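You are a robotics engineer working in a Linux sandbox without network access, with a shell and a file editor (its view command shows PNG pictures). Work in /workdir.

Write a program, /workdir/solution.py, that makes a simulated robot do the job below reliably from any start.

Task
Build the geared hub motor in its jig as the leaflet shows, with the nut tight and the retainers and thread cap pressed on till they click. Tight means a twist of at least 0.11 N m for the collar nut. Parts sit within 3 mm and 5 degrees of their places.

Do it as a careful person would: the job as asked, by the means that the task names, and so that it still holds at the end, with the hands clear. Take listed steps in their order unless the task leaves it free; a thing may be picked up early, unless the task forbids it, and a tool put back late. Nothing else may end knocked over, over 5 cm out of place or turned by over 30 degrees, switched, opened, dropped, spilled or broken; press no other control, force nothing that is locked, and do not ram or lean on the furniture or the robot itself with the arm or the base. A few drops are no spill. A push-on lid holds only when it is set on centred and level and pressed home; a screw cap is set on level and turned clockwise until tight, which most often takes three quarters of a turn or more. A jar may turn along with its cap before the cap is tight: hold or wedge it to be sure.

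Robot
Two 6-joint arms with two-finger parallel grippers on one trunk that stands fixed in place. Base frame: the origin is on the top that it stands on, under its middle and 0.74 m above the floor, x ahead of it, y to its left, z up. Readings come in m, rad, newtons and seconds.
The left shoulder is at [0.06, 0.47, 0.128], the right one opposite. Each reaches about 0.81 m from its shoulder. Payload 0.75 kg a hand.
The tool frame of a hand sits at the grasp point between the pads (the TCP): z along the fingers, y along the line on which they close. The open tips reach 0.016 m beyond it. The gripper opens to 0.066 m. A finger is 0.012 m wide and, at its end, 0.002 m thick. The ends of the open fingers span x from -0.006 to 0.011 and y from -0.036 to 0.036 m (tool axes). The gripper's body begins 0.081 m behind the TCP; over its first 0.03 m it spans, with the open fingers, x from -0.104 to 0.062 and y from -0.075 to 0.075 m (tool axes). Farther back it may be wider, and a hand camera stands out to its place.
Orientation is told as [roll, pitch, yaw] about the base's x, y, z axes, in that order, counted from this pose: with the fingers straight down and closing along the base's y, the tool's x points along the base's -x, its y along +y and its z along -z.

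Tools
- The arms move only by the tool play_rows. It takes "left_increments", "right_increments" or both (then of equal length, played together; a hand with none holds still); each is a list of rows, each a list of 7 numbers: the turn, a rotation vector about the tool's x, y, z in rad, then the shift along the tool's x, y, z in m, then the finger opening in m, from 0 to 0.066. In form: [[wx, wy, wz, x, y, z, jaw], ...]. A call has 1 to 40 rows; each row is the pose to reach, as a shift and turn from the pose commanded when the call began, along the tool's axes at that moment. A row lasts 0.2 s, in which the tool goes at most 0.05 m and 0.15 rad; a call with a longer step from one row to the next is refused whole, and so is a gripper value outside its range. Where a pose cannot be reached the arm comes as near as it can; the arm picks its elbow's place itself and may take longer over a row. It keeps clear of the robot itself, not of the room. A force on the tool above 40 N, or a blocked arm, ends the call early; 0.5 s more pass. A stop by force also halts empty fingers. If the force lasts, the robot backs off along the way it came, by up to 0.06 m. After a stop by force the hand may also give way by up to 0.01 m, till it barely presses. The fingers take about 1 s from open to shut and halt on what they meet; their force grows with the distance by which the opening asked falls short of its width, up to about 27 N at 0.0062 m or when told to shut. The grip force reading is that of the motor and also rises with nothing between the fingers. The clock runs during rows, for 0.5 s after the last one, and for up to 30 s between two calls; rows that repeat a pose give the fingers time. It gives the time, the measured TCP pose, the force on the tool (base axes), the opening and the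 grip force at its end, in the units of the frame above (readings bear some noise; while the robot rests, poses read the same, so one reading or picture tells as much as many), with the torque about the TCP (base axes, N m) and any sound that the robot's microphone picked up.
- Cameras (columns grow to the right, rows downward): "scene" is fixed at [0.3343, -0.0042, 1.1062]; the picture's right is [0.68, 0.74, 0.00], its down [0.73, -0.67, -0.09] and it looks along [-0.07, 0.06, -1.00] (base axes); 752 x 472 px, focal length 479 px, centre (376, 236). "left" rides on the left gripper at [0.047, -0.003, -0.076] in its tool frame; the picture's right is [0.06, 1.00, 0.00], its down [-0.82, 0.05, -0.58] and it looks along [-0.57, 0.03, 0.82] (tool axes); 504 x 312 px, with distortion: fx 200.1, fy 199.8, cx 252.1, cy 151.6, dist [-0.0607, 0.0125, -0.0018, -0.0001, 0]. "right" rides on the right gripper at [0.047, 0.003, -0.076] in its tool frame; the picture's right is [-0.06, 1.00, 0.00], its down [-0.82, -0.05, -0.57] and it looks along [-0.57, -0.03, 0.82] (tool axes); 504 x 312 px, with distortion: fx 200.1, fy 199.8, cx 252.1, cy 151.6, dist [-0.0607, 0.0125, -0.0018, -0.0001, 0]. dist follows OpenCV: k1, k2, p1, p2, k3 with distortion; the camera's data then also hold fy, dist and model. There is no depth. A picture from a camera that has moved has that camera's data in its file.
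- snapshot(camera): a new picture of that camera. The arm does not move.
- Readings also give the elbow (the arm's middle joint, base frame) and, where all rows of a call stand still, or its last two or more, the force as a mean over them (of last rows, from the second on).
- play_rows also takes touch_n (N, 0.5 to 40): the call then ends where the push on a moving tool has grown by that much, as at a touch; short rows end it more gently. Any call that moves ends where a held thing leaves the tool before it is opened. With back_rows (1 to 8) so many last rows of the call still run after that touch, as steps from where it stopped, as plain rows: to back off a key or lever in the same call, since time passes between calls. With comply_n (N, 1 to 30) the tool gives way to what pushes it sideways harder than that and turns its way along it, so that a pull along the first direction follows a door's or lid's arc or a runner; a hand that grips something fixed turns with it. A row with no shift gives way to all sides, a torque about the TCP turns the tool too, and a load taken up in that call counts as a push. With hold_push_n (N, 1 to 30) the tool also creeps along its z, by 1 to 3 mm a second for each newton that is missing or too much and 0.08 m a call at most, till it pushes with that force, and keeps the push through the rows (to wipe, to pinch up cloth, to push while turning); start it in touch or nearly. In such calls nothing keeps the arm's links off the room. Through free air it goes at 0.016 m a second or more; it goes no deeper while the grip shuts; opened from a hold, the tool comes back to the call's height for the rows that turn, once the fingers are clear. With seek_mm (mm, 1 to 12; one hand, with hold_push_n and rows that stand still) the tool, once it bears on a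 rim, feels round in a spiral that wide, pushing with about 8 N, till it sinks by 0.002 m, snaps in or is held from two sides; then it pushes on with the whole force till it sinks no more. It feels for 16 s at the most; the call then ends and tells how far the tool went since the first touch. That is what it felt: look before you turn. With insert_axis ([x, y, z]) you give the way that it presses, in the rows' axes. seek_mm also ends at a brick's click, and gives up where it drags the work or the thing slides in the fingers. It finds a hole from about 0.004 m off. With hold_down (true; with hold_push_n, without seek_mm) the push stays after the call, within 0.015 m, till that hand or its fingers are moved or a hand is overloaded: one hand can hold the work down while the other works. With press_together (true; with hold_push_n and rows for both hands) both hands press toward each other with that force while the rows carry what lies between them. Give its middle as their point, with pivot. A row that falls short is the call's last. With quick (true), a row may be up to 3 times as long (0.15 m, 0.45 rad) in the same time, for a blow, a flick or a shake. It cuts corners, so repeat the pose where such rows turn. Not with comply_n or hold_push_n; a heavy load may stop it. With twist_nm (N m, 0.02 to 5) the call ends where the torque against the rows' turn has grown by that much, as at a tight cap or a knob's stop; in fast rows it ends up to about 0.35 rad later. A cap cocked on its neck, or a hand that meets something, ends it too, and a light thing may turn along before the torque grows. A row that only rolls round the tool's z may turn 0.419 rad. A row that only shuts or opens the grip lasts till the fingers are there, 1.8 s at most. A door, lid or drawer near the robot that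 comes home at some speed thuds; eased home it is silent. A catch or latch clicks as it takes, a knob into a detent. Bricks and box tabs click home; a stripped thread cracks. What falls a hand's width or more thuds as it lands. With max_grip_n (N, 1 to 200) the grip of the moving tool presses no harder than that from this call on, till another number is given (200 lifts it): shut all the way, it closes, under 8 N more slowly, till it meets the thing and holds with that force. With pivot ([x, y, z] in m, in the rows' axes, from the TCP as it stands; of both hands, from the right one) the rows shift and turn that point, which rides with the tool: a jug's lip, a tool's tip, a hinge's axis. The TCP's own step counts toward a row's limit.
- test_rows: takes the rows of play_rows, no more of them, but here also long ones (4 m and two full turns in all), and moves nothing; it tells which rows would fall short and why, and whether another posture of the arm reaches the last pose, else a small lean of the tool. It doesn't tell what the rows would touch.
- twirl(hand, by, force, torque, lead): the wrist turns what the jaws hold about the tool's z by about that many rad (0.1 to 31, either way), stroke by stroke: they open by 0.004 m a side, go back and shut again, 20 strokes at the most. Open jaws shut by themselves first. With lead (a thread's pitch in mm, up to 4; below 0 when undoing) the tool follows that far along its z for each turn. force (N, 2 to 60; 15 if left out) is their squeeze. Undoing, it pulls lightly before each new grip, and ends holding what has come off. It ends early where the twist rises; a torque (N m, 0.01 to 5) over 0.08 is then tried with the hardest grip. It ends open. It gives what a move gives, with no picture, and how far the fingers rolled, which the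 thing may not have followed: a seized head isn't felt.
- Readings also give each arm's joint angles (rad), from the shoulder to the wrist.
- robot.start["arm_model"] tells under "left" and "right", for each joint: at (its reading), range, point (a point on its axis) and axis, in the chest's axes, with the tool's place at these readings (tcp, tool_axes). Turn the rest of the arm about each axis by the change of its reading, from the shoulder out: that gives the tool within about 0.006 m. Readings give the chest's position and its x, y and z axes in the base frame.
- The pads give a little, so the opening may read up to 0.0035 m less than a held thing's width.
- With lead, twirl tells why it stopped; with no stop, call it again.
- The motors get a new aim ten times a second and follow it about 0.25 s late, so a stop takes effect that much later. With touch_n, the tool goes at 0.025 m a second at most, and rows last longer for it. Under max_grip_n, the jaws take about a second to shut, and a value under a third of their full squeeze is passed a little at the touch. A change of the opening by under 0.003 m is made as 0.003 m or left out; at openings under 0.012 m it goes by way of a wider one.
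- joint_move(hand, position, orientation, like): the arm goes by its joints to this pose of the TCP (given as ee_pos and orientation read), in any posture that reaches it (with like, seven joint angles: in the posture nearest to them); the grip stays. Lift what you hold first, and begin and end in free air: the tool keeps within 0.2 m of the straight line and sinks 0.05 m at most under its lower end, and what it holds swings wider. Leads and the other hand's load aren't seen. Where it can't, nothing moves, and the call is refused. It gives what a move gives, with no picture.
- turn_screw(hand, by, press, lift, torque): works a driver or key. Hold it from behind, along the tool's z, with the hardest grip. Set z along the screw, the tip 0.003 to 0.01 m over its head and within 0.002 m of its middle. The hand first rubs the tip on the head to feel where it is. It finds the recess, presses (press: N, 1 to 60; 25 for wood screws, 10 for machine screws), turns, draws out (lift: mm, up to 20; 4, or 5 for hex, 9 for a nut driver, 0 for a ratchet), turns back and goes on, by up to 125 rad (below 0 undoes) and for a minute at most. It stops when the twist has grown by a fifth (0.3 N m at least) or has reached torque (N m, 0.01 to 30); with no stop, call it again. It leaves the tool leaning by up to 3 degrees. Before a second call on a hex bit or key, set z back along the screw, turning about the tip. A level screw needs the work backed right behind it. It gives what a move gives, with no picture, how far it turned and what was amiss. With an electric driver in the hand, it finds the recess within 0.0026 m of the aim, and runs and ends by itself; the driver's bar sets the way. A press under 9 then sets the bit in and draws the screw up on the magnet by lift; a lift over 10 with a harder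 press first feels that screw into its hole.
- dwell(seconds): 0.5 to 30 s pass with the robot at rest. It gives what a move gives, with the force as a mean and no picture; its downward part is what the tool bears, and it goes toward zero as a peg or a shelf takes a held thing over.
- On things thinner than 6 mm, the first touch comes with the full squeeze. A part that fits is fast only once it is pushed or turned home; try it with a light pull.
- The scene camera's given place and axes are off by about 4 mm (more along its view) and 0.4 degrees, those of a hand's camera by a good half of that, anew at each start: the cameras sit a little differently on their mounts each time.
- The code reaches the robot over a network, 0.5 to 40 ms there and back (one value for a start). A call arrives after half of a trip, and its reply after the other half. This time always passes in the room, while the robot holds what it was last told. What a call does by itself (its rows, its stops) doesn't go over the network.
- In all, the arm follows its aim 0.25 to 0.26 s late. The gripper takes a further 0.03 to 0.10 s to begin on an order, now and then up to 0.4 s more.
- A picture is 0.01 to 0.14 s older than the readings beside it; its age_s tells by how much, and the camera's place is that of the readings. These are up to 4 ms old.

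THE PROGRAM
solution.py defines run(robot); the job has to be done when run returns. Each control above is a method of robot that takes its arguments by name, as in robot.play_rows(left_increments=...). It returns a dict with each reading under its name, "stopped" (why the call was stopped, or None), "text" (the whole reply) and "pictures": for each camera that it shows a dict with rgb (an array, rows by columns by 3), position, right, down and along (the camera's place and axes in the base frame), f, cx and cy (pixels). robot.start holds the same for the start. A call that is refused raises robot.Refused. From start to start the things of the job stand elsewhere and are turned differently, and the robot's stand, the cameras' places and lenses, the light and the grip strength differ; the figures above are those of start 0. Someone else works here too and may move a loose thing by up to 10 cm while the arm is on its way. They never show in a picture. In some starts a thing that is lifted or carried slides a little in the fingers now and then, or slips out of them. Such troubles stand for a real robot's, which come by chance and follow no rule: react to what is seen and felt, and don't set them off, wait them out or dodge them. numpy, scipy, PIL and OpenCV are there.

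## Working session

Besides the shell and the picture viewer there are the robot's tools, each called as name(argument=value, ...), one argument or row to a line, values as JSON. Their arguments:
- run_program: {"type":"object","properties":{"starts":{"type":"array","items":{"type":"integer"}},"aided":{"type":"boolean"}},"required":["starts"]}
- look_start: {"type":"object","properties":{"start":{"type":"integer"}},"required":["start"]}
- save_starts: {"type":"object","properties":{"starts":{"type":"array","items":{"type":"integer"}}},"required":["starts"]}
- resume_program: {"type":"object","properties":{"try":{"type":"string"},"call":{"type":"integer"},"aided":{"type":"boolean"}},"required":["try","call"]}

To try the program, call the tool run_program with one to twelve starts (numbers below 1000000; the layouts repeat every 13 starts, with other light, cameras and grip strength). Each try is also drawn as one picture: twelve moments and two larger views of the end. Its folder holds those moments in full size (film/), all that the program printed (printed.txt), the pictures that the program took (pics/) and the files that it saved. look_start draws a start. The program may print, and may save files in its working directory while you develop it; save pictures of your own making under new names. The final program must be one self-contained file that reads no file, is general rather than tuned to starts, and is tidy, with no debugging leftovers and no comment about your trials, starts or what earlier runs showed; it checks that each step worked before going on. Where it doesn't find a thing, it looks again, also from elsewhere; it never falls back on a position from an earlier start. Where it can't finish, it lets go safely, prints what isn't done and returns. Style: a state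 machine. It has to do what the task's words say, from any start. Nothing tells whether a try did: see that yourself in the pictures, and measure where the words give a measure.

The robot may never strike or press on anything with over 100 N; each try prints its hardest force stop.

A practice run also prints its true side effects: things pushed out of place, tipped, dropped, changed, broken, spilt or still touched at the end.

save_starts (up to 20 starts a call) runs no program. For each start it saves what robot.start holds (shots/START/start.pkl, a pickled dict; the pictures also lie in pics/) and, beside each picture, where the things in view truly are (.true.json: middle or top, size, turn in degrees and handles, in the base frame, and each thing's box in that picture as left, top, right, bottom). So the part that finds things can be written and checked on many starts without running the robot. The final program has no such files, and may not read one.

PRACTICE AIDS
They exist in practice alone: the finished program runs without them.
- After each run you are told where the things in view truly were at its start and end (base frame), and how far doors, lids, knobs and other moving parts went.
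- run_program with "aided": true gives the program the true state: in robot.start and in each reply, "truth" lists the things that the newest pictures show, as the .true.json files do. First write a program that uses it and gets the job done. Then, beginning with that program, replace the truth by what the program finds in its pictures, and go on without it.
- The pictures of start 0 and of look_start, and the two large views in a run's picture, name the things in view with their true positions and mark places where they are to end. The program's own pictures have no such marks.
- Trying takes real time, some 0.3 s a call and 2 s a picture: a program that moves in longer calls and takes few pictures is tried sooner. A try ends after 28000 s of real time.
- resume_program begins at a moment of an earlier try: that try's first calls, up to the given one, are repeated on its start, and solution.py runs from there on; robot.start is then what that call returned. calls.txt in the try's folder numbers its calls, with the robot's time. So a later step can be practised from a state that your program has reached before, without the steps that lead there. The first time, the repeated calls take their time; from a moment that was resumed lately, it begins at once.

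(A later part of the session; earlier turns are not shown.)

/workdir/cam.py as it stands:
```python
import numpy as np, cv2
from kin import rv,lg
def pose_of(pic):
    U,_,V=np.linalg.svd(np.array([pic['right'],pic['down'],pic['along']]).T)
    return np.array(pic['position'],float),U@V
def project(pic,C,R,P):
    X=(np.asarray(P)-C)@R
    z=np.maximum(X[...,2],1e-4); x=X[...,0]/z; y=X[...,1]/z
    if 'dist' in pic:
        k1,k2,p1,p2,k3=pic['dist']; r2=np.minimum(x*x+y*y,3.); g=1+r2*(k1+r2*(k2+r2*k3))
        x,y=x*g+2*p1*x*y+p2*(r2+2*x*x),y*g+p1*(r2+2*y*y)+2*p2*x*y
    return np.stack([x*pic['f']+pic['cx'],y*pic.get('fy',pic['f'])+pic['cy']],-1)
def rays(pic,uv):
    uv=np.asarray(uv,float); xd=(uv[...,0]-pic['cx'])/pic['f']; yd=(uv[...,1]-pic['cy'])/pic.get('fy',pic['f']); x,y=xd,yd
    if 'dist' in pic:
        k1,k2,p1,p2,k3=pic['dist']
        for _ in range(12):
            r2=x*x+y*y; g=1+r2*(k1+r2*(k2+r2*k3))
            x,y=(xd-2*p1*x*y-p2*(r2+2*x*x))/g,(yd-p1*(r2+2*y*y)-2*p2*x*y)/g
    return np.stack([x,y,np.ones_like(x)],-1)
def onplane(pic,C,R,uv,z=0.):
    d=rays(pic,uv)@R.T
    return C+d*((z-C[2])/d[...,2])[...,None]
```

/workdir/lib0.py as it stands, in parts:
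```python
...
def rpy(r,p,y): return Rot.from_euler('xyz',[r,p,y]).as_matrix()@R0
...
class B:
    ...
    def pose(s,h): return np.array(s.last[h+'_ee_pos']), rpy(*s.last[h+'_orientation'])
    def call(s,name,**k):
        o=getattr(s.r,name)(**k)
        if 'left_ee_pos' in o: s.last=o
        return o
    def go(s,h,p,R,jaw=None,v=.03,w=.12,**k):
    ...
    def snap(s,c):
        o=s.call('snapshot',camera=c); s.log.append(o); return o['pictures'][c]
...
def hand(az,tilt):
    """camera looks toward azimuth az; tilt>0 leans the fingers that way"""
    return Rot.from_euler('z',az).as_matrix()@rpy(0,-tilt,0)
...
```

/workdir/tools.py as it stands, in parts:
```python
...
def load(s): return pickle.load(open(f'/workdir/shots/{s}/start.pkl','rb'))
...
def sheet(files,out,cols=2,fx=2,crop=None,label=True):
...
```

```bash
cd /workdir
cat lib0.py kin.py > solution.py; cat >> solution.py <<'E'
print=lambda *a,**k:None
def run(robot):
    b=B(robot); h='right'; L=[]
    b.go('left',[.42,.42,.24],rpy(0,0,0))
    R=hand(80*D,0)
    b.go(h,[.18,.03,.15],R)
    def rows(tag,ds,**k):
        r=[[*map(float,R.T@np.array(d[3:6] if len(d)>3 else [0,0,0])),*map(float,R.T@np.array(d[:3])),.066] for d in ds]
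        o=b.call('play_rows',right_increments=r,**k); L.append((tag,np.array(ds[-1]),o['time_s'],o[h+'_ee_pos'],o[h+'_orientation'],o[h+'_ft_force'],o[h+'_wrist_torque'],o[h+'_joint angles']))
    def dwell(tag,t):
        o=b.call('dwell',seconds=t); L.append((tag,np.zeros(3),o['time_s'],o[h+'_ee_pos'],o[h+'_orientation'],o[h+'_ft_force'],o[h+'_wrist_torque'],o[h+'_joint angles']))
    dwell('d',.5);dwell('d',2);dwell('d',10)
    for ax in range(3):
        e=np.eye(3)[ax]*.001
        for sg,n in ((1,10),(-1,16),(1,6)):
            for i in range(n): rows(f'step{ax}',[e*sg])
        dwell('d',3)
    rng=np.random.default_rng(0)
    for i in range(10):
        d=rng.normal(size=3); d*=.03/np.linalg.norm(d)
        rows('out',[d/2,d]); rows('back',[-d/2,-d])
        if i<5:
            rows('dither',[np.array([.6,.6,.6])*.008*(1-j/10)*(-1)**j for j in range(10) for _ in range(2)]+[np.zeros(3)])
        else:
            rows('spiral',[.008*(1-j/24)*np.array([np.cos(j*1.1),np.sin(j*1.1),np.sin(j*1.1+1)]) for j in range(25)])
    pickle.dump(L,open('L.pkl','wb'))
E
```

```text
(no output)
```

run_program(
  starts=[0],
)

```text
start 0: the program ran to its end; ended at 169 s after 134 calls; force stops 0; side effects: none; picture: runs/007_start0/film.png
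truly, at the start (base frame, m): drive cover middle [0.31, -0.119, 0.009], turned 90.0 degrees; sealed bearing middle [0.157, -0.111, 0.005], turned 121.0 degrees; long axle middle [0.065, -0.235, 0.101], turned 90.0 degrees; planet carrier middle [0.295, -0.278, 0.019], turned 61.0 degrees; planet gear middle [0.158, -0.186, 0.006], turned 77.0 degrees; planet gear middle [0.198, -0.254, 0.006], turned 71.0 degrees; planet gear middle [0.101, -0.345, 0.006], turned 58.0 degrees; rotor bell middle [0.065, -0.15, 0.034], turned 90.0 degrees; small stator middle [0.3, 0.19, 0.019], turned 85.0 degrees; hub shell middle [0.013, 0.153, 0.046], turned 70.0 degrees; top cover middle [0.309, 0.307, 0.008], turned 93.0 degrees; sealed bearing middle [0.178, 0.17, 0.005], turned 122.0 degrees; dust seal middle [0.206, 0.344, 0.005], turned 107.0 degrees; brass spacer middle [0.208, 0.233, 0.007], turned 60.0 degrees; thick washer middle [0.2, 0.425, 0.016], turned 90.0 degrees; gear retainer middle [0.272, 0.124, 0.005], turned 80.0 degrees
truly, at the end (base frame, m): drive cover middle [0.31, -0.119, 0.009], turned 90.0 degrees; sealed bearing middle [0.157, -0.111, 0.005], turned 121.0 degrees; planet carrier middle [0.295, -0.278, 0.019], turned 61.0 degrees; planet gear middle [0.158, -0.186, 0.006], turned 77.0 degrees; planet gear middle [0.198, -0.254, 0.006], turned 71.0 degrees; planet gear middle [0.101, -0.345, 0.006], turned 58.0 degrees; rotor bell middle [0.065, -0.15, 0.034], turned 90.0 degrees; small stator middle [0.3, 0.19, 0.019], turned 85.0 degrees; hub shell middle [0.013, 0.153, 0.046], turned 70.0 degrees; top cover middle [0.309, 0.307, 0.008], turned 93.0 degrees; sealed bearing middle [0.178, 0.17, 0.005], turned 122.0 degrees; dust seal middle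 [0.206, 0.344, 0.005], turned 107.0 degrees; brass spacer middle [0.208, 0.233, 0.007], turned 60.0 degrees; thick washer middle [0.2, 0.425, 0.016], turned 90.0 degrees; gear retainer middle [0.272, 0.124, 0.005], turned 80.0 degrees; gear retainer middle [0.349, 0.021, 0.005], turned 97.0 degrees
```

```bash
cd /workdir; python3 -c "
import pickle,numpy as np,glob
np.set_printoptions(precision=1,suppress=True,linewidth=170,floatmode='fixed',sign=' ')
L=pickle.load(open(sorted(glob.glob('runs/*/L.pkl'))[-1],'rb')); c=np.zeros(3); p0=np.array([.18,.03,.15]); q0=np.array(L[0][7])
for i,l in enumerate(L):
    c+=l[1][:3]
    if l[0].startswith('step') and i%2: continue
    print(l[0],c*1e3,(l[3]-p0)*1e3,np.array(l[5]),((l[7]-q0)*1e3)[[0,1,3,4,5,6]].round().astype(int))
"
```

```text
d [ 0.0  0.0  0.0] [-0.1 -1.5  1.5] [-1.2 -3.6 -0.5] [ 0  0  0  0  0  0]
d [ 0.0  0.0  0.0] [-0.1 -1.5  1.5] [-0.3 -2.3  0.1] [ 0  0  0  0  0  0]
d [ 0.0  0.0  0.0] [-0.1 -1.4  1.5] [-0.4 -3.3  0.3] [ 0  0  0  0  0  0]
step0 [ 2.0  0.0  0.0] [ 0.8 -0.1  2.0] [-1.9 -6.3 -1.4] [-2  6 -9  0  0 -3]
step0 [ 4.0  0.0  0.0] [ 2.7 -0.1  1.0] [-1.7 -6.2 -1.7] [ -6   9 -12   0   0  -7]
step0 [ 6.0  0.0  0.0] [ 4.8  0.4  1.8] [-1.4 -6.5 -1.7] [ -9  11 -17   0   4 -10]
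step0 [ 8.0  0.0  0.0] [ 6.3  0.6  1.8] [-1.8 -4.2 -1.3] [-13  14 -23   0   5 -14]
step0 [ 10.0   0.0   0.0] [ 9.3  0.8  0.6] [-0.9 -6.3 -1.7] [-18  18 -26   0   5 -19]
step0 [ 8.0  0.0  0.0] [ 9.3  0.8  0.8] [-1.8 -5.8 -1.3] [-18  18 -28   0   5 -19]
step0 [ 6.0  0.0  0.0] [ 8.6  1.1  0.8] [ 0.7  1.6  0.6] [-16  18 -28   0   5 -17]
step0 [ 4.0  0.0  0.0] [ 6.5  0.9 -1.0] [ 1.5  3.6  0.7] [-13  18 -23   0   4 -14]
step0 [ 2.0  0.0  0.0] [ 3.6  1.3 -1.3] [ 1.2  2.4  0.8] [ -7  18 -21   0   4  -9]
step0 [ 0.0  0.0  0.0] [ 2.3  1.0 -3.5] [ 0.4  4.8  1.4] [ -4  18 -14   0   0  -7]
step0 [-2.0  0.0  0.0] [ 0.7  1.4 -3.3] [ 0.1  1.4 -0.1] [ -2  18 -14  -2   0  -3]
step0 [-4.0  0.0  0.0] [-1.5  1.2 -5.1] [ 2.1  4.6  1.2] [ 3 18 -9 -2 -2  0]
step0 [-6.0  0.0  0.0] [-4.0  0.8 -6.6] [ 1.9  6.6  1.8] [ 8 18 -3 -2 -3  5]
step0 [-4.0  0.0  0.0] [-4.0  0.8 -6.6] [ 0.4  0.9 -0.5] [ 8 18 -3 -2 -3  5]
step0 [-2.0  0.0  0.0] [-2.7  0.5 -6.4] [ 0.3  2.5  0.4] [ 5 18 -3 -2 -3  4]
step0 [ 0.0  0.0  0.0] [-1.0  0.3 -6.4] [ 0.1 -1.4 -0.6] [ 1 18 -3 -2 -3  0]
d [ 0.0  0.0  0.0] [-1.0  0.3 -6.4] [ 0.3 -0.4 -1.4] [ 1 18 -3 -2 -3  0]
step1 [ 0.0  1.0  0.0] [-1.0  0.3 -6.4] [ 0.8 -1.4  0.1] [ 1 18 -3 -2 -3  0]
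step1 [ 0.0  3.0  0.0] [-0.4  2.0 -2.1] [-1.4 -4.3 -1.5] [  1  18 -17  -2   2   0]
step1 [ 0.0  5.0  0.0] [ 0.3  4.8  1.3] [-1.9 -6.4 -2.2] [  1  25 -42  -2  12   0]
step1 [ 0.0  7.0  0.0] [ 0.7  7.0  1.2] [-1.2 -6.4 -1.4] [  1  37 -59  -2  19   0]
step1 [ 0.0  9.0  0.0] [ 1.3  8.7  1.2] [-1.7 -7.3 -1.8] [  1  46 -77  -2  26   0]
step1 [ 0.0  9.0  0.0] [ 1.5  9.8  0.9] [-0.5 -1.5  0.6] [  1  51 -85  -2  30   0]
step1 [ 0.0  7.0  0.0] [ 1.2  8.2 -3.2] [ 1.2  4.4  1.8] [  1  53 -73  -2  26   0]
step1 [ 0.0  5.0  0.0] [ 0.7  7.0 -5.9] [ 1.3  6.9  0.7] [  1  53 -63  -2  23   0]
step1 [ 0.0  3.0  0.0] [  0.7   5.6 -10.5] [ 2.2  7.5  1.2] [  1  51 -47  -2  14   0]
step1 [ 0.0  1.0  0.0] [ 0.1  4.0 -9.9] [ 1.4  8.1  0.8] [  1  42 -33  -2   9   0]
step1 [ 0.0 -1.0  0.0] [ -0.2   1.3 -10.5] [ 2.1  8.4  1.3] [  0  30 -10  -2   0  -2]
step1 [ 0.0 -3.0  0.0] [ -0.3  -0.8 -10.8] [ 1.6  8.0  1.0] [ 0 21  7 -2 -9 -2]
step1 [ 0.0 -5.0  0.0] [  0.0  -3.1 -10.5] [ 1.7  7.7  1.4] [ -2  11  23  -2 -16  -3]
step1 [ 0.0 -5.0  0.0] [  0.1  -4.3 -10.3] [ 0.4  5.0 -0.4] [ -2   6  32  -2 -19  -3]
step1 [ 0.0 -3.0  0.0] [ 0.3 -3.1 -7.4] [-0.9 -2.2 -2.9] [ -2   6  23  -2 -16  -3]
step1 [ 0.0 -1.0  0.0] [ 0.8 -1.1 -2.5] [-1.7 -5.1 -1.2] [-2  6  7 -2 -9 -3]
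d [ 0.0  0.0  0.0] [ 0.9 -0.9 -2.0] [-1.4 -5.1 -2.0] [-2  6  5 -2 -9 -3]
step2 [ 0.0  0.0  2.0] [ 1.0 -0.8  0.4] [-1.0 -5.7 -2.4] [-2  6 -3 -2  0 -3]
step2 [ 0.0  0.0  4.0] [ 0.7 -1.2  1.6] [-1.0 -4.8 -2.0] [-2  6 -7 -2  4 -3]
step2 [ 0.0  0.0  6.0] [ 0.9 -1.2  4.2] [-0.4 -3.8 -2.0] [ -2   6 -16  -2  12  -3]
step2 [ 0.0  0.0  8.0] [ 0.8 -0.6  7.7] [-2.1 -5.3 -2.8] [ -2   6 -28  -2  21  -3]
step2 [  0.0   0.0  10.0] [ 0.9 -0.6 10.6] [-1.3 -5.5 -2.6] [ -2   6 -37  -2  31  -3]
step2 [ 0.0  0.0  8.0] [  1.1   0.0  10.7] [-0.8  0.4  0.8] [ -2   6 -37  -2  28  -3]
step2 [ 0.0  0.0  6.0] [  1.2   0.7  10.6] [ 0.3 -0.9  0.9] [ -2   6 -37  -2  24  -3]
step2 [ 0.0  0.0  4.0] [ 1.4  0.6  7.6] [ 0.7  0.8  1.6] [ -2   6 -28  -2  16  -3]
step2 [ 0.0  0.0  2.0] [ 1.4  1.0  7.4] [-0.4  1.4  2.8] [ -2   6 -26  -2  10  -3]
step2 [ 0.0  0.0  0.0] [ 1.4  0.9  5.1] [ 0.0  2.4  2.7] [ -2   6 -19  -2   5  -3]
step2 [ 0.0  0.0 -2.0] [ 1.1  0.6  1.2] [ 0.8  2.1  1.5] [-2  6 -7 -2 -5 -3]
step2 [ 0.0  0.0 -4.0] [ 1.2  1.3  0.7] [ 0.6  0.7  1.5] [ -2   6  -5  -2 -10  -3]
step2 [ 0.0  0.0 -6.0] [ 1.5  1.2 -1.5] [ 0.7  2.0  1.4] [ -2   6   2  -2 -17  -3]
step2 [ 0.0  0.0 -4.0] [ 1.3  0.9 -2.4] [-0.4 -1.9 -0.3] [ -2   6   5  -2 -19  -3]
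step2 [ 0.0  0.0 -2.0] [ 1.1  0.1 -2.5] [-1.1 -5.5 -1.6] [ -2   6   5  -2 -14  -3]
step2 [ 0.0  0.0  0.0] [ 1.0 -0.3 -0.6] [-1.2 -4.9 -1.9] [-2  6  0 -2 -7 -3]
d [ 0.0  0.0  0.0] [ 1.0 -0.3 -0.6] [-1.5 -5.5 -2.5] [-2  6  0 -2 -7 -3]
out [ 5.7 -6.0 28.9] [ 5.0 -5.9 18.9] [-0.3 -0.8 -2.0] [-13   6 -64  -2  77 -14]
back [ 0.0  0.0  0.0] [ 2.1 -0.1  2.8] [ 0.0  2.8  2.6] [ -4   6 -12  -2   2  -7]
dither [ 0.0  0.0  0.0] [ 1.1  1.1 -3.7] [ 0.3  1.0  0.7] [ -2  20 -16  -2   4  -3]
out [  4.8 -24.5  16.6] [  5.3 -21.8   8.7] [ 1.5  7.1  2.2] [-21 -66  91  -2  -9 -21]
back [ 0.0  0.0  0.0] [ 2.0 -0.7  1.4] [-1.3 -5.9 -1.6] [-4  2 -3 -2 -3 -7]
dither [ 0.0  0.0  0.0] [ 1.5  0.9 -5.0] [ 0.1  2.0  0.1] [ -4  21 -12  -2   0  -5]
out [ 22.2  16.2 -12.0] [ 22.9  15.0 -10.5] [-2.3 -6.3 -2.4] [ -35  103 -138   -2   31  -35]
back [ 0.0  0.0  0.0] [ 2.5  2.1 -9.9] [ 2.8  7.4  0.7] [ -4  35 -21  -2   4  -9]
dither [ 0.0  0.0  0.0] [ 0.9  0.6 -4.1] [-0.7 -0.5 -1.1] [ -2  20 -10  -2   2  -3]
out [-26.9 -13.2   0.9] [-25.2 -10.9  -8.5] [ 1.1  7.9  1.2] [ 43 -47 114  -2 -51  39]
back [ 0.0  0.0  0.0] [-0.8 -1.3  0.5] [-1.4 -6.3 -1.9] [  1  -1   9  -2 -10   2]
dither [ 0.0  0.0  0.0] [ 1.1  0.3 -7.1] [ 2.0  6.6  1.6] [-2 21 -7 -2 -2 -3]
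out [-26.4  -2.5 -14.1] [-25.1  -1.1 -23.0] [ 0.8  7.4  1.0] [ 47   0  84  -2 -65  44]
back [ 0.0  0.0  0.0] [ 1.6 -0.7  1.9] [-1.9 -6.7 -2.6] [-4  0 -2 -2 -5 -2]
dither [ 0.0  0.0  0.0] [ 1.0  1.3 -3.9] [ 0.6  0.0  0.0] [ -2  18 -12  -2  -2  -3]
out [-22.7 -16.9  -9.8] [-22.5 -13.9 -18.9] [ 1.7  6.2  0.7] [ 38 -54 161  -2 -89  33]
back [ 0.0  0.0  0.0] [-0.3 -0.4  0.7] [-0.3 -6.2 -1.9] [ 0  0  2 -2 -7  2]
spiral [ 0.0  0.0  0.0] [ 1.7  0.4 -3.6] [-0.1  1.2  0.3] [-4 16 -9 -2 -3 -3]
out [10.9 27.7 -3.4] [11.4 29.1 -2.2] [-2.1 -7.4 -2.4] [  -9  172 -288   -2  113  -10]
back [ 0.0  0.0  0.0] [  2.4   2.5 -10.0] [ 0.8  7.4  0.6] [ -4  37 -23  -2   4  -7]
spiral [ 0.0  0.0  0.0] [ 1.7  0.4 -7.4] [ 0.2  0.1 -1.6] [-2 21 -5 -2 -5 -5]
out [ 26.3 -12.8   6.8] [28.3 -9.3 -3.5] [ 1.9  7.2  0.7] [-58   9   2  -2   0 -54]
back [ 0.0  0.0  0.0] [ 1.0 -1.3 -3.5] [ 0.1  0.9  0.8] [-2  9  2 -2 -3 -7]
spiral [ 0.0  0.0  0.0] [ 0.9  0.7 -3.2] [ 0.2 -0.2 -1.0] [-2 14 -7 -2 -3 -3]
out [ 23.1   2.4 -19.0] [ 23.8   1.7 -14.6] [-1.1 -1.9  0.8] [-44  37  -9  -2 -35 -40]
back [ 0.0  0.0  0.0] [  1.2   2.1 -13.1] [ 2.2  4.0 -0.9] [-2 34 -7 -2 -7 -7]
spiral [ 0.0  0.0  0.0] [ 1.4  1.2 -4.5] [ 1.0  2.3  0.4] [ -2  21 -14  -2   0  -5]
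out [-26.3 -13.0   6.3] [-25.3 -11.4  -3.0] [ 1.1  7.4  0.0] [ 43 -48 100  -2 -33  40]
back [ 0.0  0.0  0.0] [ 0.1 -1.2  1.2] [-1.6 -6.1 -1.7] [ 0 -1  4 -2 -7  0]
spiral [ 0.0  0.0  0.0] [ 1.6  0.3 -4.4] [ 0.3  2.5  0.0] [-4 16 -7 -2 -3 -3]
```

```bash
cd /workdir; python3 -c "
from tools import *
ims=[]
for s in (0,4,11,6,10,7):
  for h in ('left','right'):
    im=load(s)['pictures'][h]['rgb'][80:190,140:370,::-1]
    im=(255*(im/255.)**.7).astype(np.uint8).copy()
    cv2.putText(im,f'{s}{h}',(90,100),0,.4,(0,0,255),1); ims.append(im)
sheet(ims,'v/a.png',4,2)"
```

```text
(no output)
```

View /workdir/v/a.png

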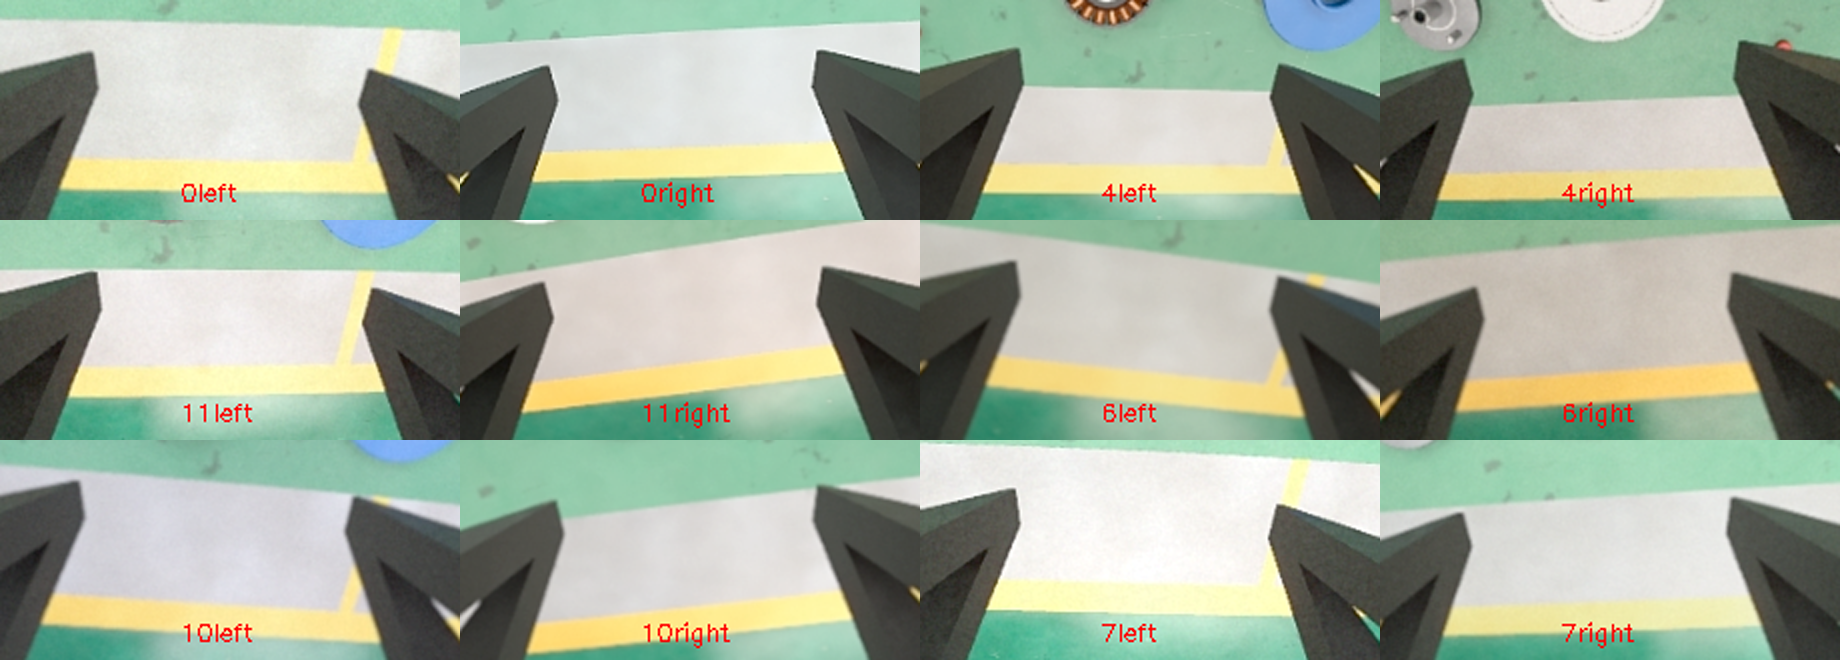

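```bash
cd /workdir; mkdir -p src
cat > src/10_geometry.py <<'E'
import cv2
import numpy as np
from scipy.spatial.transform import Rotation

MM = 1e-3
DEG = np.pi / 180
UP = np.array([0.0, 0.0, 1.0])
HANDS = ("left", "right")
JOINTS = [0, 1, 3, 4, 5, 6]
FINGERS_DOWN = np.diag([-1.0, 1.0, -1.0])


# ---------------------------------------------------------------- geometry

def turn(vector):
    """Rotation matrix of a rotation vector."""
    return cv2.Rodrigues(np.asarray(vector, float).reshape(3, 1))[0]


def turn_of(matrix):
    """Rotation vector of a rotation matrix."""
    return Rotation.from_matrix(matrix).as_rotvec()


def unit(vector):
    return vector / np.linalg.norm(vector, axis=-1, keepdims=True)


def wrap(angle, period=2 * np.pi):
    return (angle + period / 2) % period - period / 2


def heading(angle):
    return np.array([np.cos(angle), np.sin(angle), 0.0])


def at_height(point, z):
    return np.array([point[0], point[1], z])


def attitude(azimuth, lean=0.0):
    """Tool axes with the camera facing azimuth; a positive lean tips the fingers that way."""
    return turn(UP * azimuth) @ turn([0, -lean, 0]) @ FINGERS_DOWN


class Pose:
    """A rigid frame: origin p, axes in the columns of R."""

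    def __init__(self, p=(0, 0, 0), R=None):
        self.p = np.array(p, float)
        self.R = np.eye(3) if R is None else np.array(R, float)

    def __matmul__(self, other):
        return Pose(self.p + self.R @ other.p, self.R @ other.R)

    def inverse(self):
        return Pose(-self.R.T @ self.p, self.R.T)

    def apply(self, points):
        return np.asarray(points) @ self.R.T + self.p

    def local(self, points):
        return (np.asarray(points) - self.p) @ self.R

    def moved(self, step):
        """Shifted by step[:3] and turned about its origin by step[3:], in the outer axes."""
        return Pose(self.p + step[:3], turn(step[3:6]) @ self.R if len(step) > 3 else self.R)

    def minus(self, other):
        """The step that takes the other pose to this one."""
        return np.r_[self.p - other.p, turn_of(self.R @ other.R.T)]


def slopes(function, size, step=1e-5):
    """Value and Jacobian of a vector function at zero."""
    value = function(np.zeros(size))
    return value, np.stack([(function(e * step) - value) / step for e in np.eye(size)], -1)


class View:
    """A picture with its lens and the camera's pose (axes: right, down, along)."""

    def __init__(self, picture):
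        self.rgb = np.ascontiguousarray(picture["rgb"])
        self.focal = np.array([picture["f"], picture.get("fy", picture["f"])])
        self.centre = np.array([picture["cx"], picture["cy"]])
        self.dist = np.array(picture.get("dist", np.zeros(5)), float)
        left, _, right = np.linalg.svd(np.array([picture[k] for k in ("right", "down", "along")]).T)
        self.read = Pose(picture["position"], left @ right)
        self.pose = self.read

    def bend(self, x, y):
        k1, k2, p1, p2, k3 = self.dist.tolist()
        r2 = np.minimum(x * x + y * y, 3.0)
        gain = 1 + r2 * (k1 + r2 * (k2 + r2 * k3))
        return (x * gain + 2 * p1 * x * y + p2 * (r2 + 2 * x * x),
                y * gain + p1 * (r2 + 2 * y * y) + 2 * p2 * x * y)

    def pixels(self, points):
        local = self.pose.local(points)
        depth = np.maximum(local[..., 2], 1e-4)
        return np.stack(self.bend(local[..., 0] / depth, local[..., 1] / depth), -1) * self.focal + self.centre

    def rays(self, pixels):
        """Directions of pixels in the camera's own axes, with unit depth."""
        seen = (np.asarray(pixels, float) - self.centre) / self.focal
        flat = seen.copy()
        for _ in range(10):
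            flat += seen - np.stack(self.bend(flat[..., 0], flat[..., 1]), -1)
        return np.concatenate([flat, np.ones_like(flat[..., :1])], -1)

    def on_level(self, pixels, z):
        rays = self.rays(pixels) @ self.pose.R.T
        return self.pose.p + rays * ((z - self.pose.p[2]) / rays[..., 2:])

    def shows(self, pixels, margin=2):
        size = np.array(self.rgb.shape[1::-1])
        return ((pixels >= margin) & (pixels <= size - 1 - margin)).all(-1)


def sample(image, pixels, mode=cv2.INTER_LINEAR):
    """Image values at an array of pixel positions."""
    grid = np.asarray(pixels, np.float32)
    flat = grid.reshape(-1, grid.shape[-2], 2)
    return cv2.remap(image, flat, None, mode).reshape(grid.shape[:-1] + image.shape[2:])


def level_grid(low, high, pitch, z):
    xs, ys = np.arange(low[0], high[0], pitch), np.arange(low[1], high[1], pitch)
    return np.stack(np.broadcast_arrays(xs[:, None], ys[None], z), -1)
E
cat > src/20_model.py <<'E'


# ---------------------------------------------------------------- arm model and self-calibration

CAMERA_ON_HAND = np.array([0.047, 0.0, -0.076])
LINK_MASSES = (0.8, 0.32, 0.4, 0.12, 0.55)
ERROR_SPREAD = np.r_[np.array([0.6, 0.6, 0.6, 3, 3, 4]) * DEG,   # joint offsets
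                     np.array([0.08, 0.15, 0.3]) * DEG,          # bending per N m
                     [2 * MM] * 3, [0.3 * DEG] * 2,              # place of the arm's foot
                     [1 * MM] * 2,                               # link lengths
                     [4 * MM] * 3, [0.3 * DEG] * 3]              # camera mount
READING_NOISE = np.r_[[0.2 * MM] * 3, [0.05 * DEG] * 3]
FEATURE_NOISE = 0.6 / 200
MAP_PITCH = 0.8 * MM
BENCH_LOW, BENCH_HIGH = np.array([-0.10, -0.56]), np.array([0.43, 0.56])


class ArmModel:
    """Kinematics of one arm, and the errors that lie between its readings and its true pose."""

    def __init__(self, start, hand):
        model = start["arm_model"][hand]
        chest = np.array(start["chest position"])
        left, _, right = np.linalg.svd(np.array(model["tool_axes"]).T)
        self.home = np.array(model["at"])[JOINTS]
        self.limits = np.array(model["range"])[JOINTS]
        self.points = np.array(model["point"])[JOINTS] + chest
        self.axes = unit(np.array(model["axis"])[JOINTS])
        self.tool = Pose(np.array(model["tcp"]) + chest, left @ right)
        self.errors = np.zeros(len(ERROR_SPREAD))
        self.certainty = np.diag(ERROR_SPREAD ** -2.0)
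        self.mount = Pose(CAMERA_ON_HAND)
        self.fingers = Pose()

    def chain(self, q):
        """Tool pose, joint points and joint axes."""
        frame, points, axes = Pose(), [], []
        for point, axis, angle in zip(self.points, self.axes, q - self.home):
            points.append(frame.apply(point))
            axes.append(frame.R @ axis)
            R = turn(axis * angle)
            frame = frame @ Pose(point - R @ point, R)
        return frame @ self.tool, np.array(points), np.array(axes)

    def forward(self, q):
        return self.chain(q)[0]

    def jacobian(self, q, point=None):
        tool, points, axes = self.chain(q)
        return np.vstack([np.cross(axes, (tool.p if point is None else point) - points).T, axes.T])

    def solve(self, goal, q, forward=None):
        """Joint angles near q that give the goal, and the distance that remains."""
        q = np.array(q, float)
        for _ in range(50):
            gap = goal.minus((forward or self.forward)(q))
            if np.abs(gap).max() < 2e-6:
                break
            J = self.jacobian(q)
            step = np.linalg.solve(J.T @ J + 1e-6 * np.eye(6), J.T @ gap)
            q += step * min(1.0, 0.3 / np.abs(step).max())
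        return q, np.abs(gap).max()

    def true_tool(self, q, errors=None):
        e = self.errors if errors is None else errors
        tool, points, axes = self.chain(q)
        centres = np.vstack([(points[1:5] + points[2:6]) / 2, tool.apply([-0.012, 0, -0.09])])
        weights = -9.81 * np.outer(LINK_MASSES, UP)
        bent = q + e[:6]
        for joint, give in zip((1, 2, 4), e[6:9]):
            bent[joint] += give * np.cross(centres - points[joint], weights)[joint - 1:].sum(0) @ axes[joint]
        tool, points, _ = self.chain(bent)
        tool.p += e[14] * unit(points[2] - points[1]) + e[15] * unit(points[4] - points[2])
        tip = turn([e[12], e[13], 0])
        return Pose(points[0] - tip @ points[0] + e[9:12], tip) @ tool

    def true_camera(self, q, errors=None):
        e = self.errors if errors is None else errors
        return self.true_tool(q, e) @ self.mount.moved(e[16:22])

    def true_hand(self, q):
        """True pose of the grasp point between the finger pads."""
        return self.true_camera(q) @ self.fingers


def bench_mask(rgb):
    """Pixels that show the green bench top."""
    red, green, blue = cv2.split(cv2.GaussianBlur(rgb, (0, 0), 1).astype(np.float32) + 1)
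    mask = ((green > 1.1 * red) & (green > 1.03 * blue) & (green > 60)).astype(np.uint8)
    return cv2.erode(cv2.morphologyEx(mask, cv2.MORPH_CLOSE, np.ones((3, 3))), np.ones((7, 7)))


def bench_features(view):
    """Stains on the bench top: their rays in the view and their descriptors seen from above."""
    foot = view.pose.p[:2]
    reach = min(0.36, 2.0 * view.pose.p[2])
    low, high = np.maximum(foot - reach, BENCH_LOW), np.minimum(foot + reach, BENCH_HIGH)
    grid = level_grid(low, high, MAP_PITCH, 0.0).astype(np.float32)
    pixels = view.pixels(grid)
    shade = sample(np.log(view.rgb[..., 1].astype(np.float32) + 5), pixels, cv2.INTER_CUBIC)
    mask = sample(bench_mask(view.rgb), pixels, cv2.INTER_NEAREST)
    mask = (mask * (np.linalg.norm(grid[..., :2] - foot, axis=-1) < reach)).astype(np.float32)
    ground = cv2.GaussianBlur(shade * mask, (0, 0), 10) / (cv2.GaussianBlur(mask, (0, 0), 10) + 1e-4)
    image = np.clip(128 + 400 * cv2.GaussianBlur((shade - ground) * mask, (0, 0), 1.2), 0, 255).astype(np.uint8)
    sift = cv2.SIFT_create(contrastThreshold=0.02)
    found = {k.pt: k for k in sift.detect(image, cv2.erode(mask.astype(np.uint8), np.ones((7, 7)))) if k.size < 18}
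    keys = sorted(found.values(), key=lambda k: -k.response)[:350]
    if not keys:
        return np.zeros((0, 3)), np.zeros((0, 128), np.float32)
    for key in keys:
        key.angle = 0
    keys, descriptors = sift.compute(image, keys)
    flat = low + (np.array([k.pt[::-1] for k in keys]) - 0.25) * MAP_PITCH
    local = view.pose.local(np.c_[flat, np.zeros(len(flat))])
    return local / local[:, 2:], descriptors


def on_bench(pose, rays):
    rays = rays @ pose.R.T
    return pose.p - rays * (pose.p[2] / rays[:, 2:])


def match_features(a, b, radius):
    """Index pairs of the stains that two views share."""
    if min(len(a.stains), len(b.stains)) < 8:
        return [], []
    here, there = (on_bench(v.pose, v.stains)[:, :2] for v in (a, b))
    unlike = (a.looks ** 2).sum(1)[:, None] + (b.looks ** 2).sum(1) - 2 * a.looks @ b.looks.T
    unlike[np.linalg.norm(here[:, None] - there, axis=-1) > radius] = np.inf
    best = unlike.argmin(1)
    i = np.flatnonzero((unlike.argmin(0)[best] == np.arange(len(best))) & (unlike.min(1) < 230 ** 2))
    if len(i) < 9:
        return [], []
    _, inliers = cv2.findHomography(here[i] / MM, there[best[i]] / MM, cv2.RANSAC, 1.2)
    i = i[inliers[:, 0] > 0] if inliers is not None and inliers.sum() >= 9 else i[:0]
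    return i, best[i]


class BenchMap:
    """The bench top's stains; views that share them give true camera poses and the arms' errors."""

    def __init__(self, models):
        self.models = models
        self.views = []

    def calibrate(self, views):
        """Adjust all survey views and both arm models together."""
        for radius in (0.06, 0.004):
            for view in views:
                view.stains, view.looks = bench_features(view)
            links = [(a, b, *match_features(a, b, radius)) for n, a in enumerate(views) for b in views[:n]]
            links = [link for link in links if len(link[2])]
            result = self.adjust(views, links, (8, 8, 4, 2, 1, 1, 1), keep=radius < 0.01)
        self.views = list(views)
        return result

    def locate(self, view):
        """Refine a new view's pose on the map, and the model of its arm with it."""
        view.stains, view.looks = bench_features(view)
        links = [(old, view, *match_features(old, view, 0.006)) for old in self.views]
        links = sorted((link for link in links if len(link[2])), key=lambda link: -len(link[2]))[:4]
        return self.adjust([view], links, (3, 1, 1), keep=True) if links else (0, 0.0)

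    def adjust(self, views, links, scales, keep):
        hands = sorted({view.hand for view in views})
        count = len(ERROR_SPREAD)
        slots = {id(view): np.arange(6) + 6 * n for n, view in enumerate(views)}
        slots.update({hand: np.arange(count) + 6 * len(views) + count * n for n, hand in enumerate(hands)})
        size = 6 * len(views) + count * len(hands)
        errors = {hand: self.models[hand].errors.copy() for hand in hands}
        misses = np.zeros(0)
        for scale in scales:
            normal, pull, misses = np.zeros((size, size)), np.zeros(size), [np.zeros(0)]

            def add(index, J, value, weight):
                normal[np.ix_(index, index)] += J.T @ (J * weight[:, None])
                pull[index] -= J.T @ (weight * value)

            for hand in hands:
                model = self.models[hand]
                normal[np.ix_(slots[hand], slots[hand])] += model.certainty
                pull[slots[hand]] -= model.certainty @ (errors[hand] - model.errors)
            for view in views:
                model, e = self.models[view.hand], errors[view.hand]
                gap, J = slopes(lambda d: view.pose.minus(model.true_camera(view.q, e + d)), count)
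                add(np.r_[slots[id(view)], slots[view.hand]], np.c_[np.eye(6), J], gap, READING_NOISE ** -2.0)
            for a, b, i, j in links:
                def transfer(d):
                    seen = b.pose.moved(d[6:]).local(on_bench(a.pose.moved(d[:6]), a.stains[i]))
                    return (seen[:, :2] / seen[:, 2:] - b.stains[j, :2]).ravel()

                gap, J = slopes(transfer, 12)
                miss = np.linalg.norm(gap.reshape(-1, 2), axis=1) / FEATURE_NOISE
                weight = np.repeat(FEATURE_NOISE ** -2 / (1 + (miss / scale) ** 2), 2)
                misses.append(miss)
                if id(a) in slots:
                    add(np.r_[slots[id(a)], slots[id(b)]], J, gap, weight)
                else:
                    add(slots[id(b)], J[:, 6:], gap, weight)
            step = np.linalg.solve(normal, pull)
            for view in views:
                view.pose = view.pose.moved(step[slots[id(view)]])
            for hand in hands:
                errors[hand] += step[slots[hand]]
        if keep:
            spread = np.linalg.inv(normal)
            for hand in hands:
                self.models[hand].errors = errors[hand]
                self.models[hand].certainty = np.linalg.inv(spread[np.ix_(slots[hand], slots[hand])])
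        misses = np.concatenate(misses)
        return len(misses), np.median(misses) if len(misses) else 0.0
E
cat > dev.py <<'E'
import glob,pickle,json,sys,time
for f in sorted(glob.glob('/workdir/src/[1-8]*.py')): exec(compile(open(f).read(),f,'exec'))
from tools import sheet,save,load,truth
np.set_printoptions(precision=2,suppress=True,linewidth=170)
def readpose(o,h): return Pose(o[h+'_ee_pos'],Rotation.from_euler('xyz',o[h+'_orientation']).as_matrix()@FINGERS_DOWN)
def calviews(run):
    st,out=pickle.load(open(run+'/cal.pkl','rb')); M={h:ArmModel(st,h) for h in HANDS}; V=[]
    for h in HANDS:
        ms=[readpose(o,h).inverse()@View(p).read for hh,o,p in out if hh==h]
        M[h].mount=ms[0].moved(np.mean([m.minus(ms[0]) for m in ms],0))
    for h,o,p in out:
        v=View(p); v.hand=h; v.ee=readpose(o,h); v.qj=np.array(o[h+'_joint angles'])[JOINTS]
        v.q=M[h].solve(v.read@M[h].mount.inverse(),v.qj)[0]; V.append(v)
    return st,M,V
E
cat > t1.py <<'E'
from dev import *
for run in ('0','4','11'):
    st,M,V=calviews('runs/006_start'+run)
    t=time.time(); B=BenchMap(M); print(B.calibrate(V[0:30:3]+V[30:60:3]),time.time()-t)
    for h in HANDS: print(h,(M[h].errors/np.r_[[DEG]*9,[MM]*3,[DEG]*2,[MM]*5,[DEG]*3]))
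    R=[];t=time.time();N=[];R2=[]
    for i,v in enumerate(V):
        if i%3==0: continue
        m=M[v.hand]; v.pose=p=m.true_camera(v.q); p2=m.true_camera(m.solve(v.ee,v.qj)[0]); p3=m.true_camera(v.qj); N.append(B.locate(v)[0]); R.append(np.r_[v.pose.minus(p),v.pose.minus(p2),v.pose.minus(p3)]/np.tile(np.r_[[MM]*3,[DEG]*3],3))
    print('pred rms',np.sqrt(np.mean(np.square(R),0)),(time.time()-t)/40,min(N),np.median(N))
    pickle.dump((M,B,V),open(f'v/cal{run}.pkl','wb'))
E
python3 t1.py
```

```text
(3782, np.float64(0.35172347232164625)) 12.051656484603882
left [-0.47  0.27  0.1   0.93  1.37 -1.44  0.01 -0.01  0.01  0.72  0.02  0.07  0.01 -0.34 -0.04  0.23 -0.69 -1.34  0.29 -0.18 -0.08  0.01]
right [ 0.59 -0.03 -0.06 -1.06  0.1   0.7   0.   -0.03 -0.07 -0.72 -0.02 -1.86 -0.15 -0.08  0.05 -0.1   0.23  0.59 -0.37  0.08 -0.18  0.  ]
pred rms [0.16 0.21 0.15 0.03 0.03 0.04 0.22 0.17 0.18 0.06 0.05 0.05 0.28 0.21 0.28 0.06 0.06 0.05] 0.30588629841804504 66 129.5
(2908, np.float64(0.4588565330580457)) 12.814021110534668
left [ 0.36  0.15  0.19 -0.42  1.5  -0.33 -0.    0.04 -0.18 -0.11  0.09  0.5  -0.04 -0.18 -0.69 -0.25  0.84 -0.85 -5.24 -0.1  -0.35  0.01]
right [ 0.2   0.17 -0.07 -1.05  3.48  1.67 -0.02 -0.03 -0.11  0.1  -0.09 -1.38 -0.4  -0.07  0.91  0.02 -3.09  0.57  1.62 -0.11  0.11  0.01]
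pred rms [0.18 0.35 0.16 0.03 0.03 0.05 0.21 0.3  0.21 0.04 0.07 0.06 0.37 0.3  0.31 0.05 0.06 0.07] 0.2819930613040924 88 143.5
(3525, np.float64(0.41106870459687056)) 12.04681396484375
left [ 0.58 -0.18 -0.28 -3.56  1.4  -0.2   0.   -0.01  0.07 -0.04 -1.53 -1.05  0.29  0.25 -0.03  0.28 -1.   -1.56  0.46  0.05  0.01  0.01]
right [ 0.51  0.1   0.1  -0.16 -1.84  5.51 -0.01  0.02 -0.22  0.04  1.53 -0.49 -0.24 -0.28  1.28 -0.32 -2.3   0.52  3.21  0.09  0.08  0.03]
pred rms [0.15 0.25 0.14 0.03 0.03 0.06 0.2  0.25 0.21 0.06 0.11 0.06 0.25 0.29 0.31 0.08 0.12 0.06] 0.29372456669807434 61 155.0
```

```bash
cd /workdir; cat lib0.py kin.py > solution.py; cat >> solution.py <<'E'
print=lambda *a,**k:None
def run(robot):
    b=B(robot); out=[]
    def V(h,name,t,dist,az,zen,off=15,zs=None):
        pic=view(b,h,t,dist,az,zen,off,zs); out.append((h,name,{a:v for a,v in b.last.items() if a!='pictures'},pic))
    T={t['name']+str(t['centre'][1]>0):t['centre'] for t in robot.start['truth']}
    h='left'
    b.go('right',[.42,-.42,.24],rpy(0,0,0))
    if abs(T['small statorTrue'][0]-.352)<.002:
        for n,t,d in (('stator',T['small statorTrue'],.135),('top',T['top coverTrue'],.14),('seal',T['dust sealTrue'],.115),('spacer',T['brass spacerTrue'],.115),('washer',T['thick washerTrue'],.115),('nut',[.176,.256,.006],.115),('cap',[.21,.425,.006],.115),('ret',[.332,-.07,.005],.115)):
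            az=np.degrees(np.arctan2(t[1]-.47,t[0]-.06))
            V(h,n,t,d,az,5,20,.16); V(h,n,t,d,az,35,15); V(h,n,t,d+.01,az,62,0)
        t=T['hub shellTrue']
        V(h,'shell',t,.19,-80,3,15,.2); V(h,'shell',t,.19,-80,25,10);V(h,'shell',t,.17,-100,45,10)
    else:
        h='right'; b.go('left',[.42,.42,.24],rpy(0,0,0))
        A=np.array([.065,-.235,0])
        V(h,'axle',A+[0,0,.16],.08,170,65,0,.3)
        b.go(h,[.2,-.25,.28],hand(170*D,0))
        V(h,'axle',A+[0,0,.04],.15,170,60,0)
        V(h,'axle',A+[0,0,.04],.15,130,60,0)
        V(h,'bell',[.065,-.15,.03],.16,150,65,0,.2)
        V(h,'bell',[.065,-.15,.03],.16,150,35,10)
        V(h,'gear',[.198,-.254,.006],.125,60,60,0,.16)
        V(h,'gear',[.198,-.254,.006],.115,60,35,15)
        V(h,'bearing',[.157,-.111,.005],.125,80,55,0,.16)
        V(h,'jig',[.175,.04,.03],.17,70,68,0,.16)
        V(h,'jig',[.175,.04,.03],.15,70,30,10)
        V(h,'carrier',[.295,-.278,.019],.14,30,35,10,.16)
        V(h,'cover',[.31,-.119,.009],.14,45,35,10,.16)
    b.go(h,b.pose(h)[0]+[0,0,.06],b.pose(h)[1])
    b.go(h,[.3,.4 if h=='left' else -.4,.15],hand(0,-20*D))
    for j in (.066,.05,.035,.02,.01,0):
        for _ in range(2): b.go(h,*b.pose(h),jaw=j)
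        b.call('dwell',seconds=1); out.append((h,'finger',{a:v for a,v in b.last.items() if a!='pictures'},b.snap(h)))
    pickle.dump(out,open('parts.pkl','wb'))
E
```

```text
(no output)
```

run_program(
  starts=[0,4],
  aided=true,
)

```text
start 0: the program ran to its end; ended at 74 s after 67 calls; force stops 0; side effects: none; picture: runs/008_start0/film.png
truly, at the start (base frame, m): drive cover middle [0.31, -0.119, 0.009], turned 90.0 degrees; sealed bearing middle [0.157, -0.111, 0.005], turned 121.0 degrees; long axle middle [0.065, -0.235, 0.101], turned 90.0 degrees; planet carrier middle [0.295, -0.278, 0.019], turned 61.0 degrees; planet gear middle [0.158, -0.186, 0.006], turned 77.0 degrees; planet gear middle [0.198, -0.254, 0.006], turned 71.0 degrees; planet gear middle [0.101, -0.345, 0.006], turned 58.0 degrees; rotor bell middle [0.065, -0.15, 0.034], turned 90.0 degrees; small stator middle [0.3, 0.19, 0.019], turned 85.0 degrees; hub shell middle [0.013, 0.153, 0.046], turned 70.0 degrees; top cover middle [0.309, 0.307, 0.008], turned 93.0 degrees; sealed bearing middle [0.178, 0.17, 0.005], turned 122.0 degrees; dust seal middle [0.206, 0.344, 0.005], turned 107.0 degrees; brass spacer middle [0.208, 0.233, 0.007], turned 60.0 degrees; thick washer middle [0.2, 0.425, 0.016], turned 90.0 degrees; gear retainer middle [0.272, 0.124, 0.005], turned 80.0 degrees
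truly, at the end (base frame, m): drive cover middle [0.31, -0.119, 0.009], turned 90.0 degrees; sealed bearing middle [0.157, -0.111, 0.005], turned 121.0 degrees; long axle middle [0.061, -0.231, 0.101], turned 90.0 degrees; planet carrier middle [0.295, -0.278, 0.019], turned 61.0 degrees; planet gear middle [0.158, -0.186, 0.006], turned 77.0 degrees; planet gear middle [0.198, -0.254, 0.006], turned 71.0 degrees; planet gear middle [0.101, -0.345, 0.006], turned 58.0 degrees; rotor bell middle [0.065, -0.15, 0.034], turned 85.0 degrees; small stator middle [0.3, 0.19, 0.019], turned 85.0 degrees; hub shell middle [0.013, 0.153, 0.046], turned 70.0 degrees; top cover middle [0.309, 0.307, 0.008], turned 93.0 degrees; sealed bearing middle [0.178, 0.17, 0.005], turned 122.0 degrees; dust seal middle [0.206, 0.344, 0.005], turned 107.0 degrees; brass spacer middle [0.208, 0.233, 0.007], turned 60.0 degrees; thick washer middle [0.2, 0.425, 0.016], turned 90.0 degrees; gear retainer middle [0.272, 0.124, 0.005], turned 80.0 degrees

start 4: the program ran to its end; ended at 94 s after 99 calls; force stops 0; side effects: none; picture: runs/008_start4/film.png
truly, at the start (base frame, m): drive cover middle [0.329, -0.217, 0.009], turned 87.0 degrees; sealed bearing middle [0.236, -0.151, 0.005], turned 96.0 degrees; long axle middle [0.115, -0.285, 0.101], turned 90.0 degrees; planet carrier middle [0.343, -0.372, 0.019], turned 64.0 degrees; planet gear middle [0.22, -0.225, 0.006], turned 122.0 degrees; planet gear middle [0.228, -0.288, 0.006], turned 83.0 degrees; planet gear middle [0.169, -0.387, 0.006], turned 82.0 degrees; rotor bell middle [0.115, -0.2, 0.034], turned 90.0 degrees; small stator middle [0.352, 0.104, 0.019], turned 89.0 degrees;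 hub shell middle [0.062, 0.16, 0.046], turned 95.0 degrees; top cover middle [0.351, 0.282, 0.008], turned 102.0 degrees; sealed bearing middle [0.269, 0.111, 0.005], turned 87.0 degrees; dust seal middle [0.105, 0.3, 0.005], turned 91.0 degrees; brass spacer middle [0.204, 0.165, 0.007], turned 83.0 degrees; thick washer middle [0.25, 0.375, 0.016], turned 90.0 degrees; gear retainer middle [0.332, -0.094, 0.005], turned 76.0 degrees
truly, at the end (base frame, m): drive cover middle [0.329, -0.217, 0.009], turned 87.0 degrees; sealed bearing middle [0.236, -0.151, 0.005], turned 96.0 degrees; long axle middle [0.115, -0.285, 0.101], turned 90.0 degrees; planet carrier middle [0.343, -0.372, 0.019], turned 64.0 degrees; planet gear middle [0.22, -0.225, 0.006], turned 122.0 degrees; planet gear middle [0.228, -0.288, 0.006], turned 83.0 degrees; planet gear middle [0.169, -0.387, 0.006], turned 82.0 degrees; rotor bell middle [0.115, -0.2, 0.034], turned 90.0 degrees; small stator middle [0.352, 0.104, 0.019], turned 89.0 degrees; hub shell middle [0.062, 0.16, 0.046], turned 95.0 degrees; top cover middle [0.351, 0.282, 0.008], turned 102.0 degrees; sealed bearing middle [0.269, 0.111, 0.005], turned 87.0 degrees; brass spacer middle [0.204, 0.165, 0.007], turned 83.0 degrees; thick washer middle [0.25, 0.375, 0.016], turned 90.0 degrees; gear retainer middle [0.332, -0.094, 0.005], turned 76.0 degrees; gear retainer middle [0.401, -0.057, 0.005], turned 120.0 degrees
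```

```bash
cd /workdir; python3 -c "
from tools import *
import pickle
for s,o in ((0,'a'),(4,'b')):
    L=pickle.load(open(f'runs/008_start{s}/parts.pkl','rb'))
    ims=[]
    for i,(h,n,r,p) in enumerate(L):
        if n=='finger': print(r[h+'_gripper_width'],r[h+'_grasp_force'],end='; '); continue
        im=(p['rgb'][:240,122:382,::-1] if s==0 else p['rgb'][20:200,162:342,::-1]).copy(); cv2.putText(im,f'{i}{n}',(2,10),0,.35,(0,0,255),1); ims.append(im)
    sheet(ims,f'v/{o}.png',4 if s==0 else 6,1.85)
"
```

```text
0.0661 0.0; 0.05 0.1; 0.0349 0.1; 0.02 0.1; 0.0101 0.1; 0.0 21.0; 0.066 0.0; 0.05 0.1; 0.035 0.1; 0.02 0.1; 0.01 0.0; 0.0 24.5; 
```

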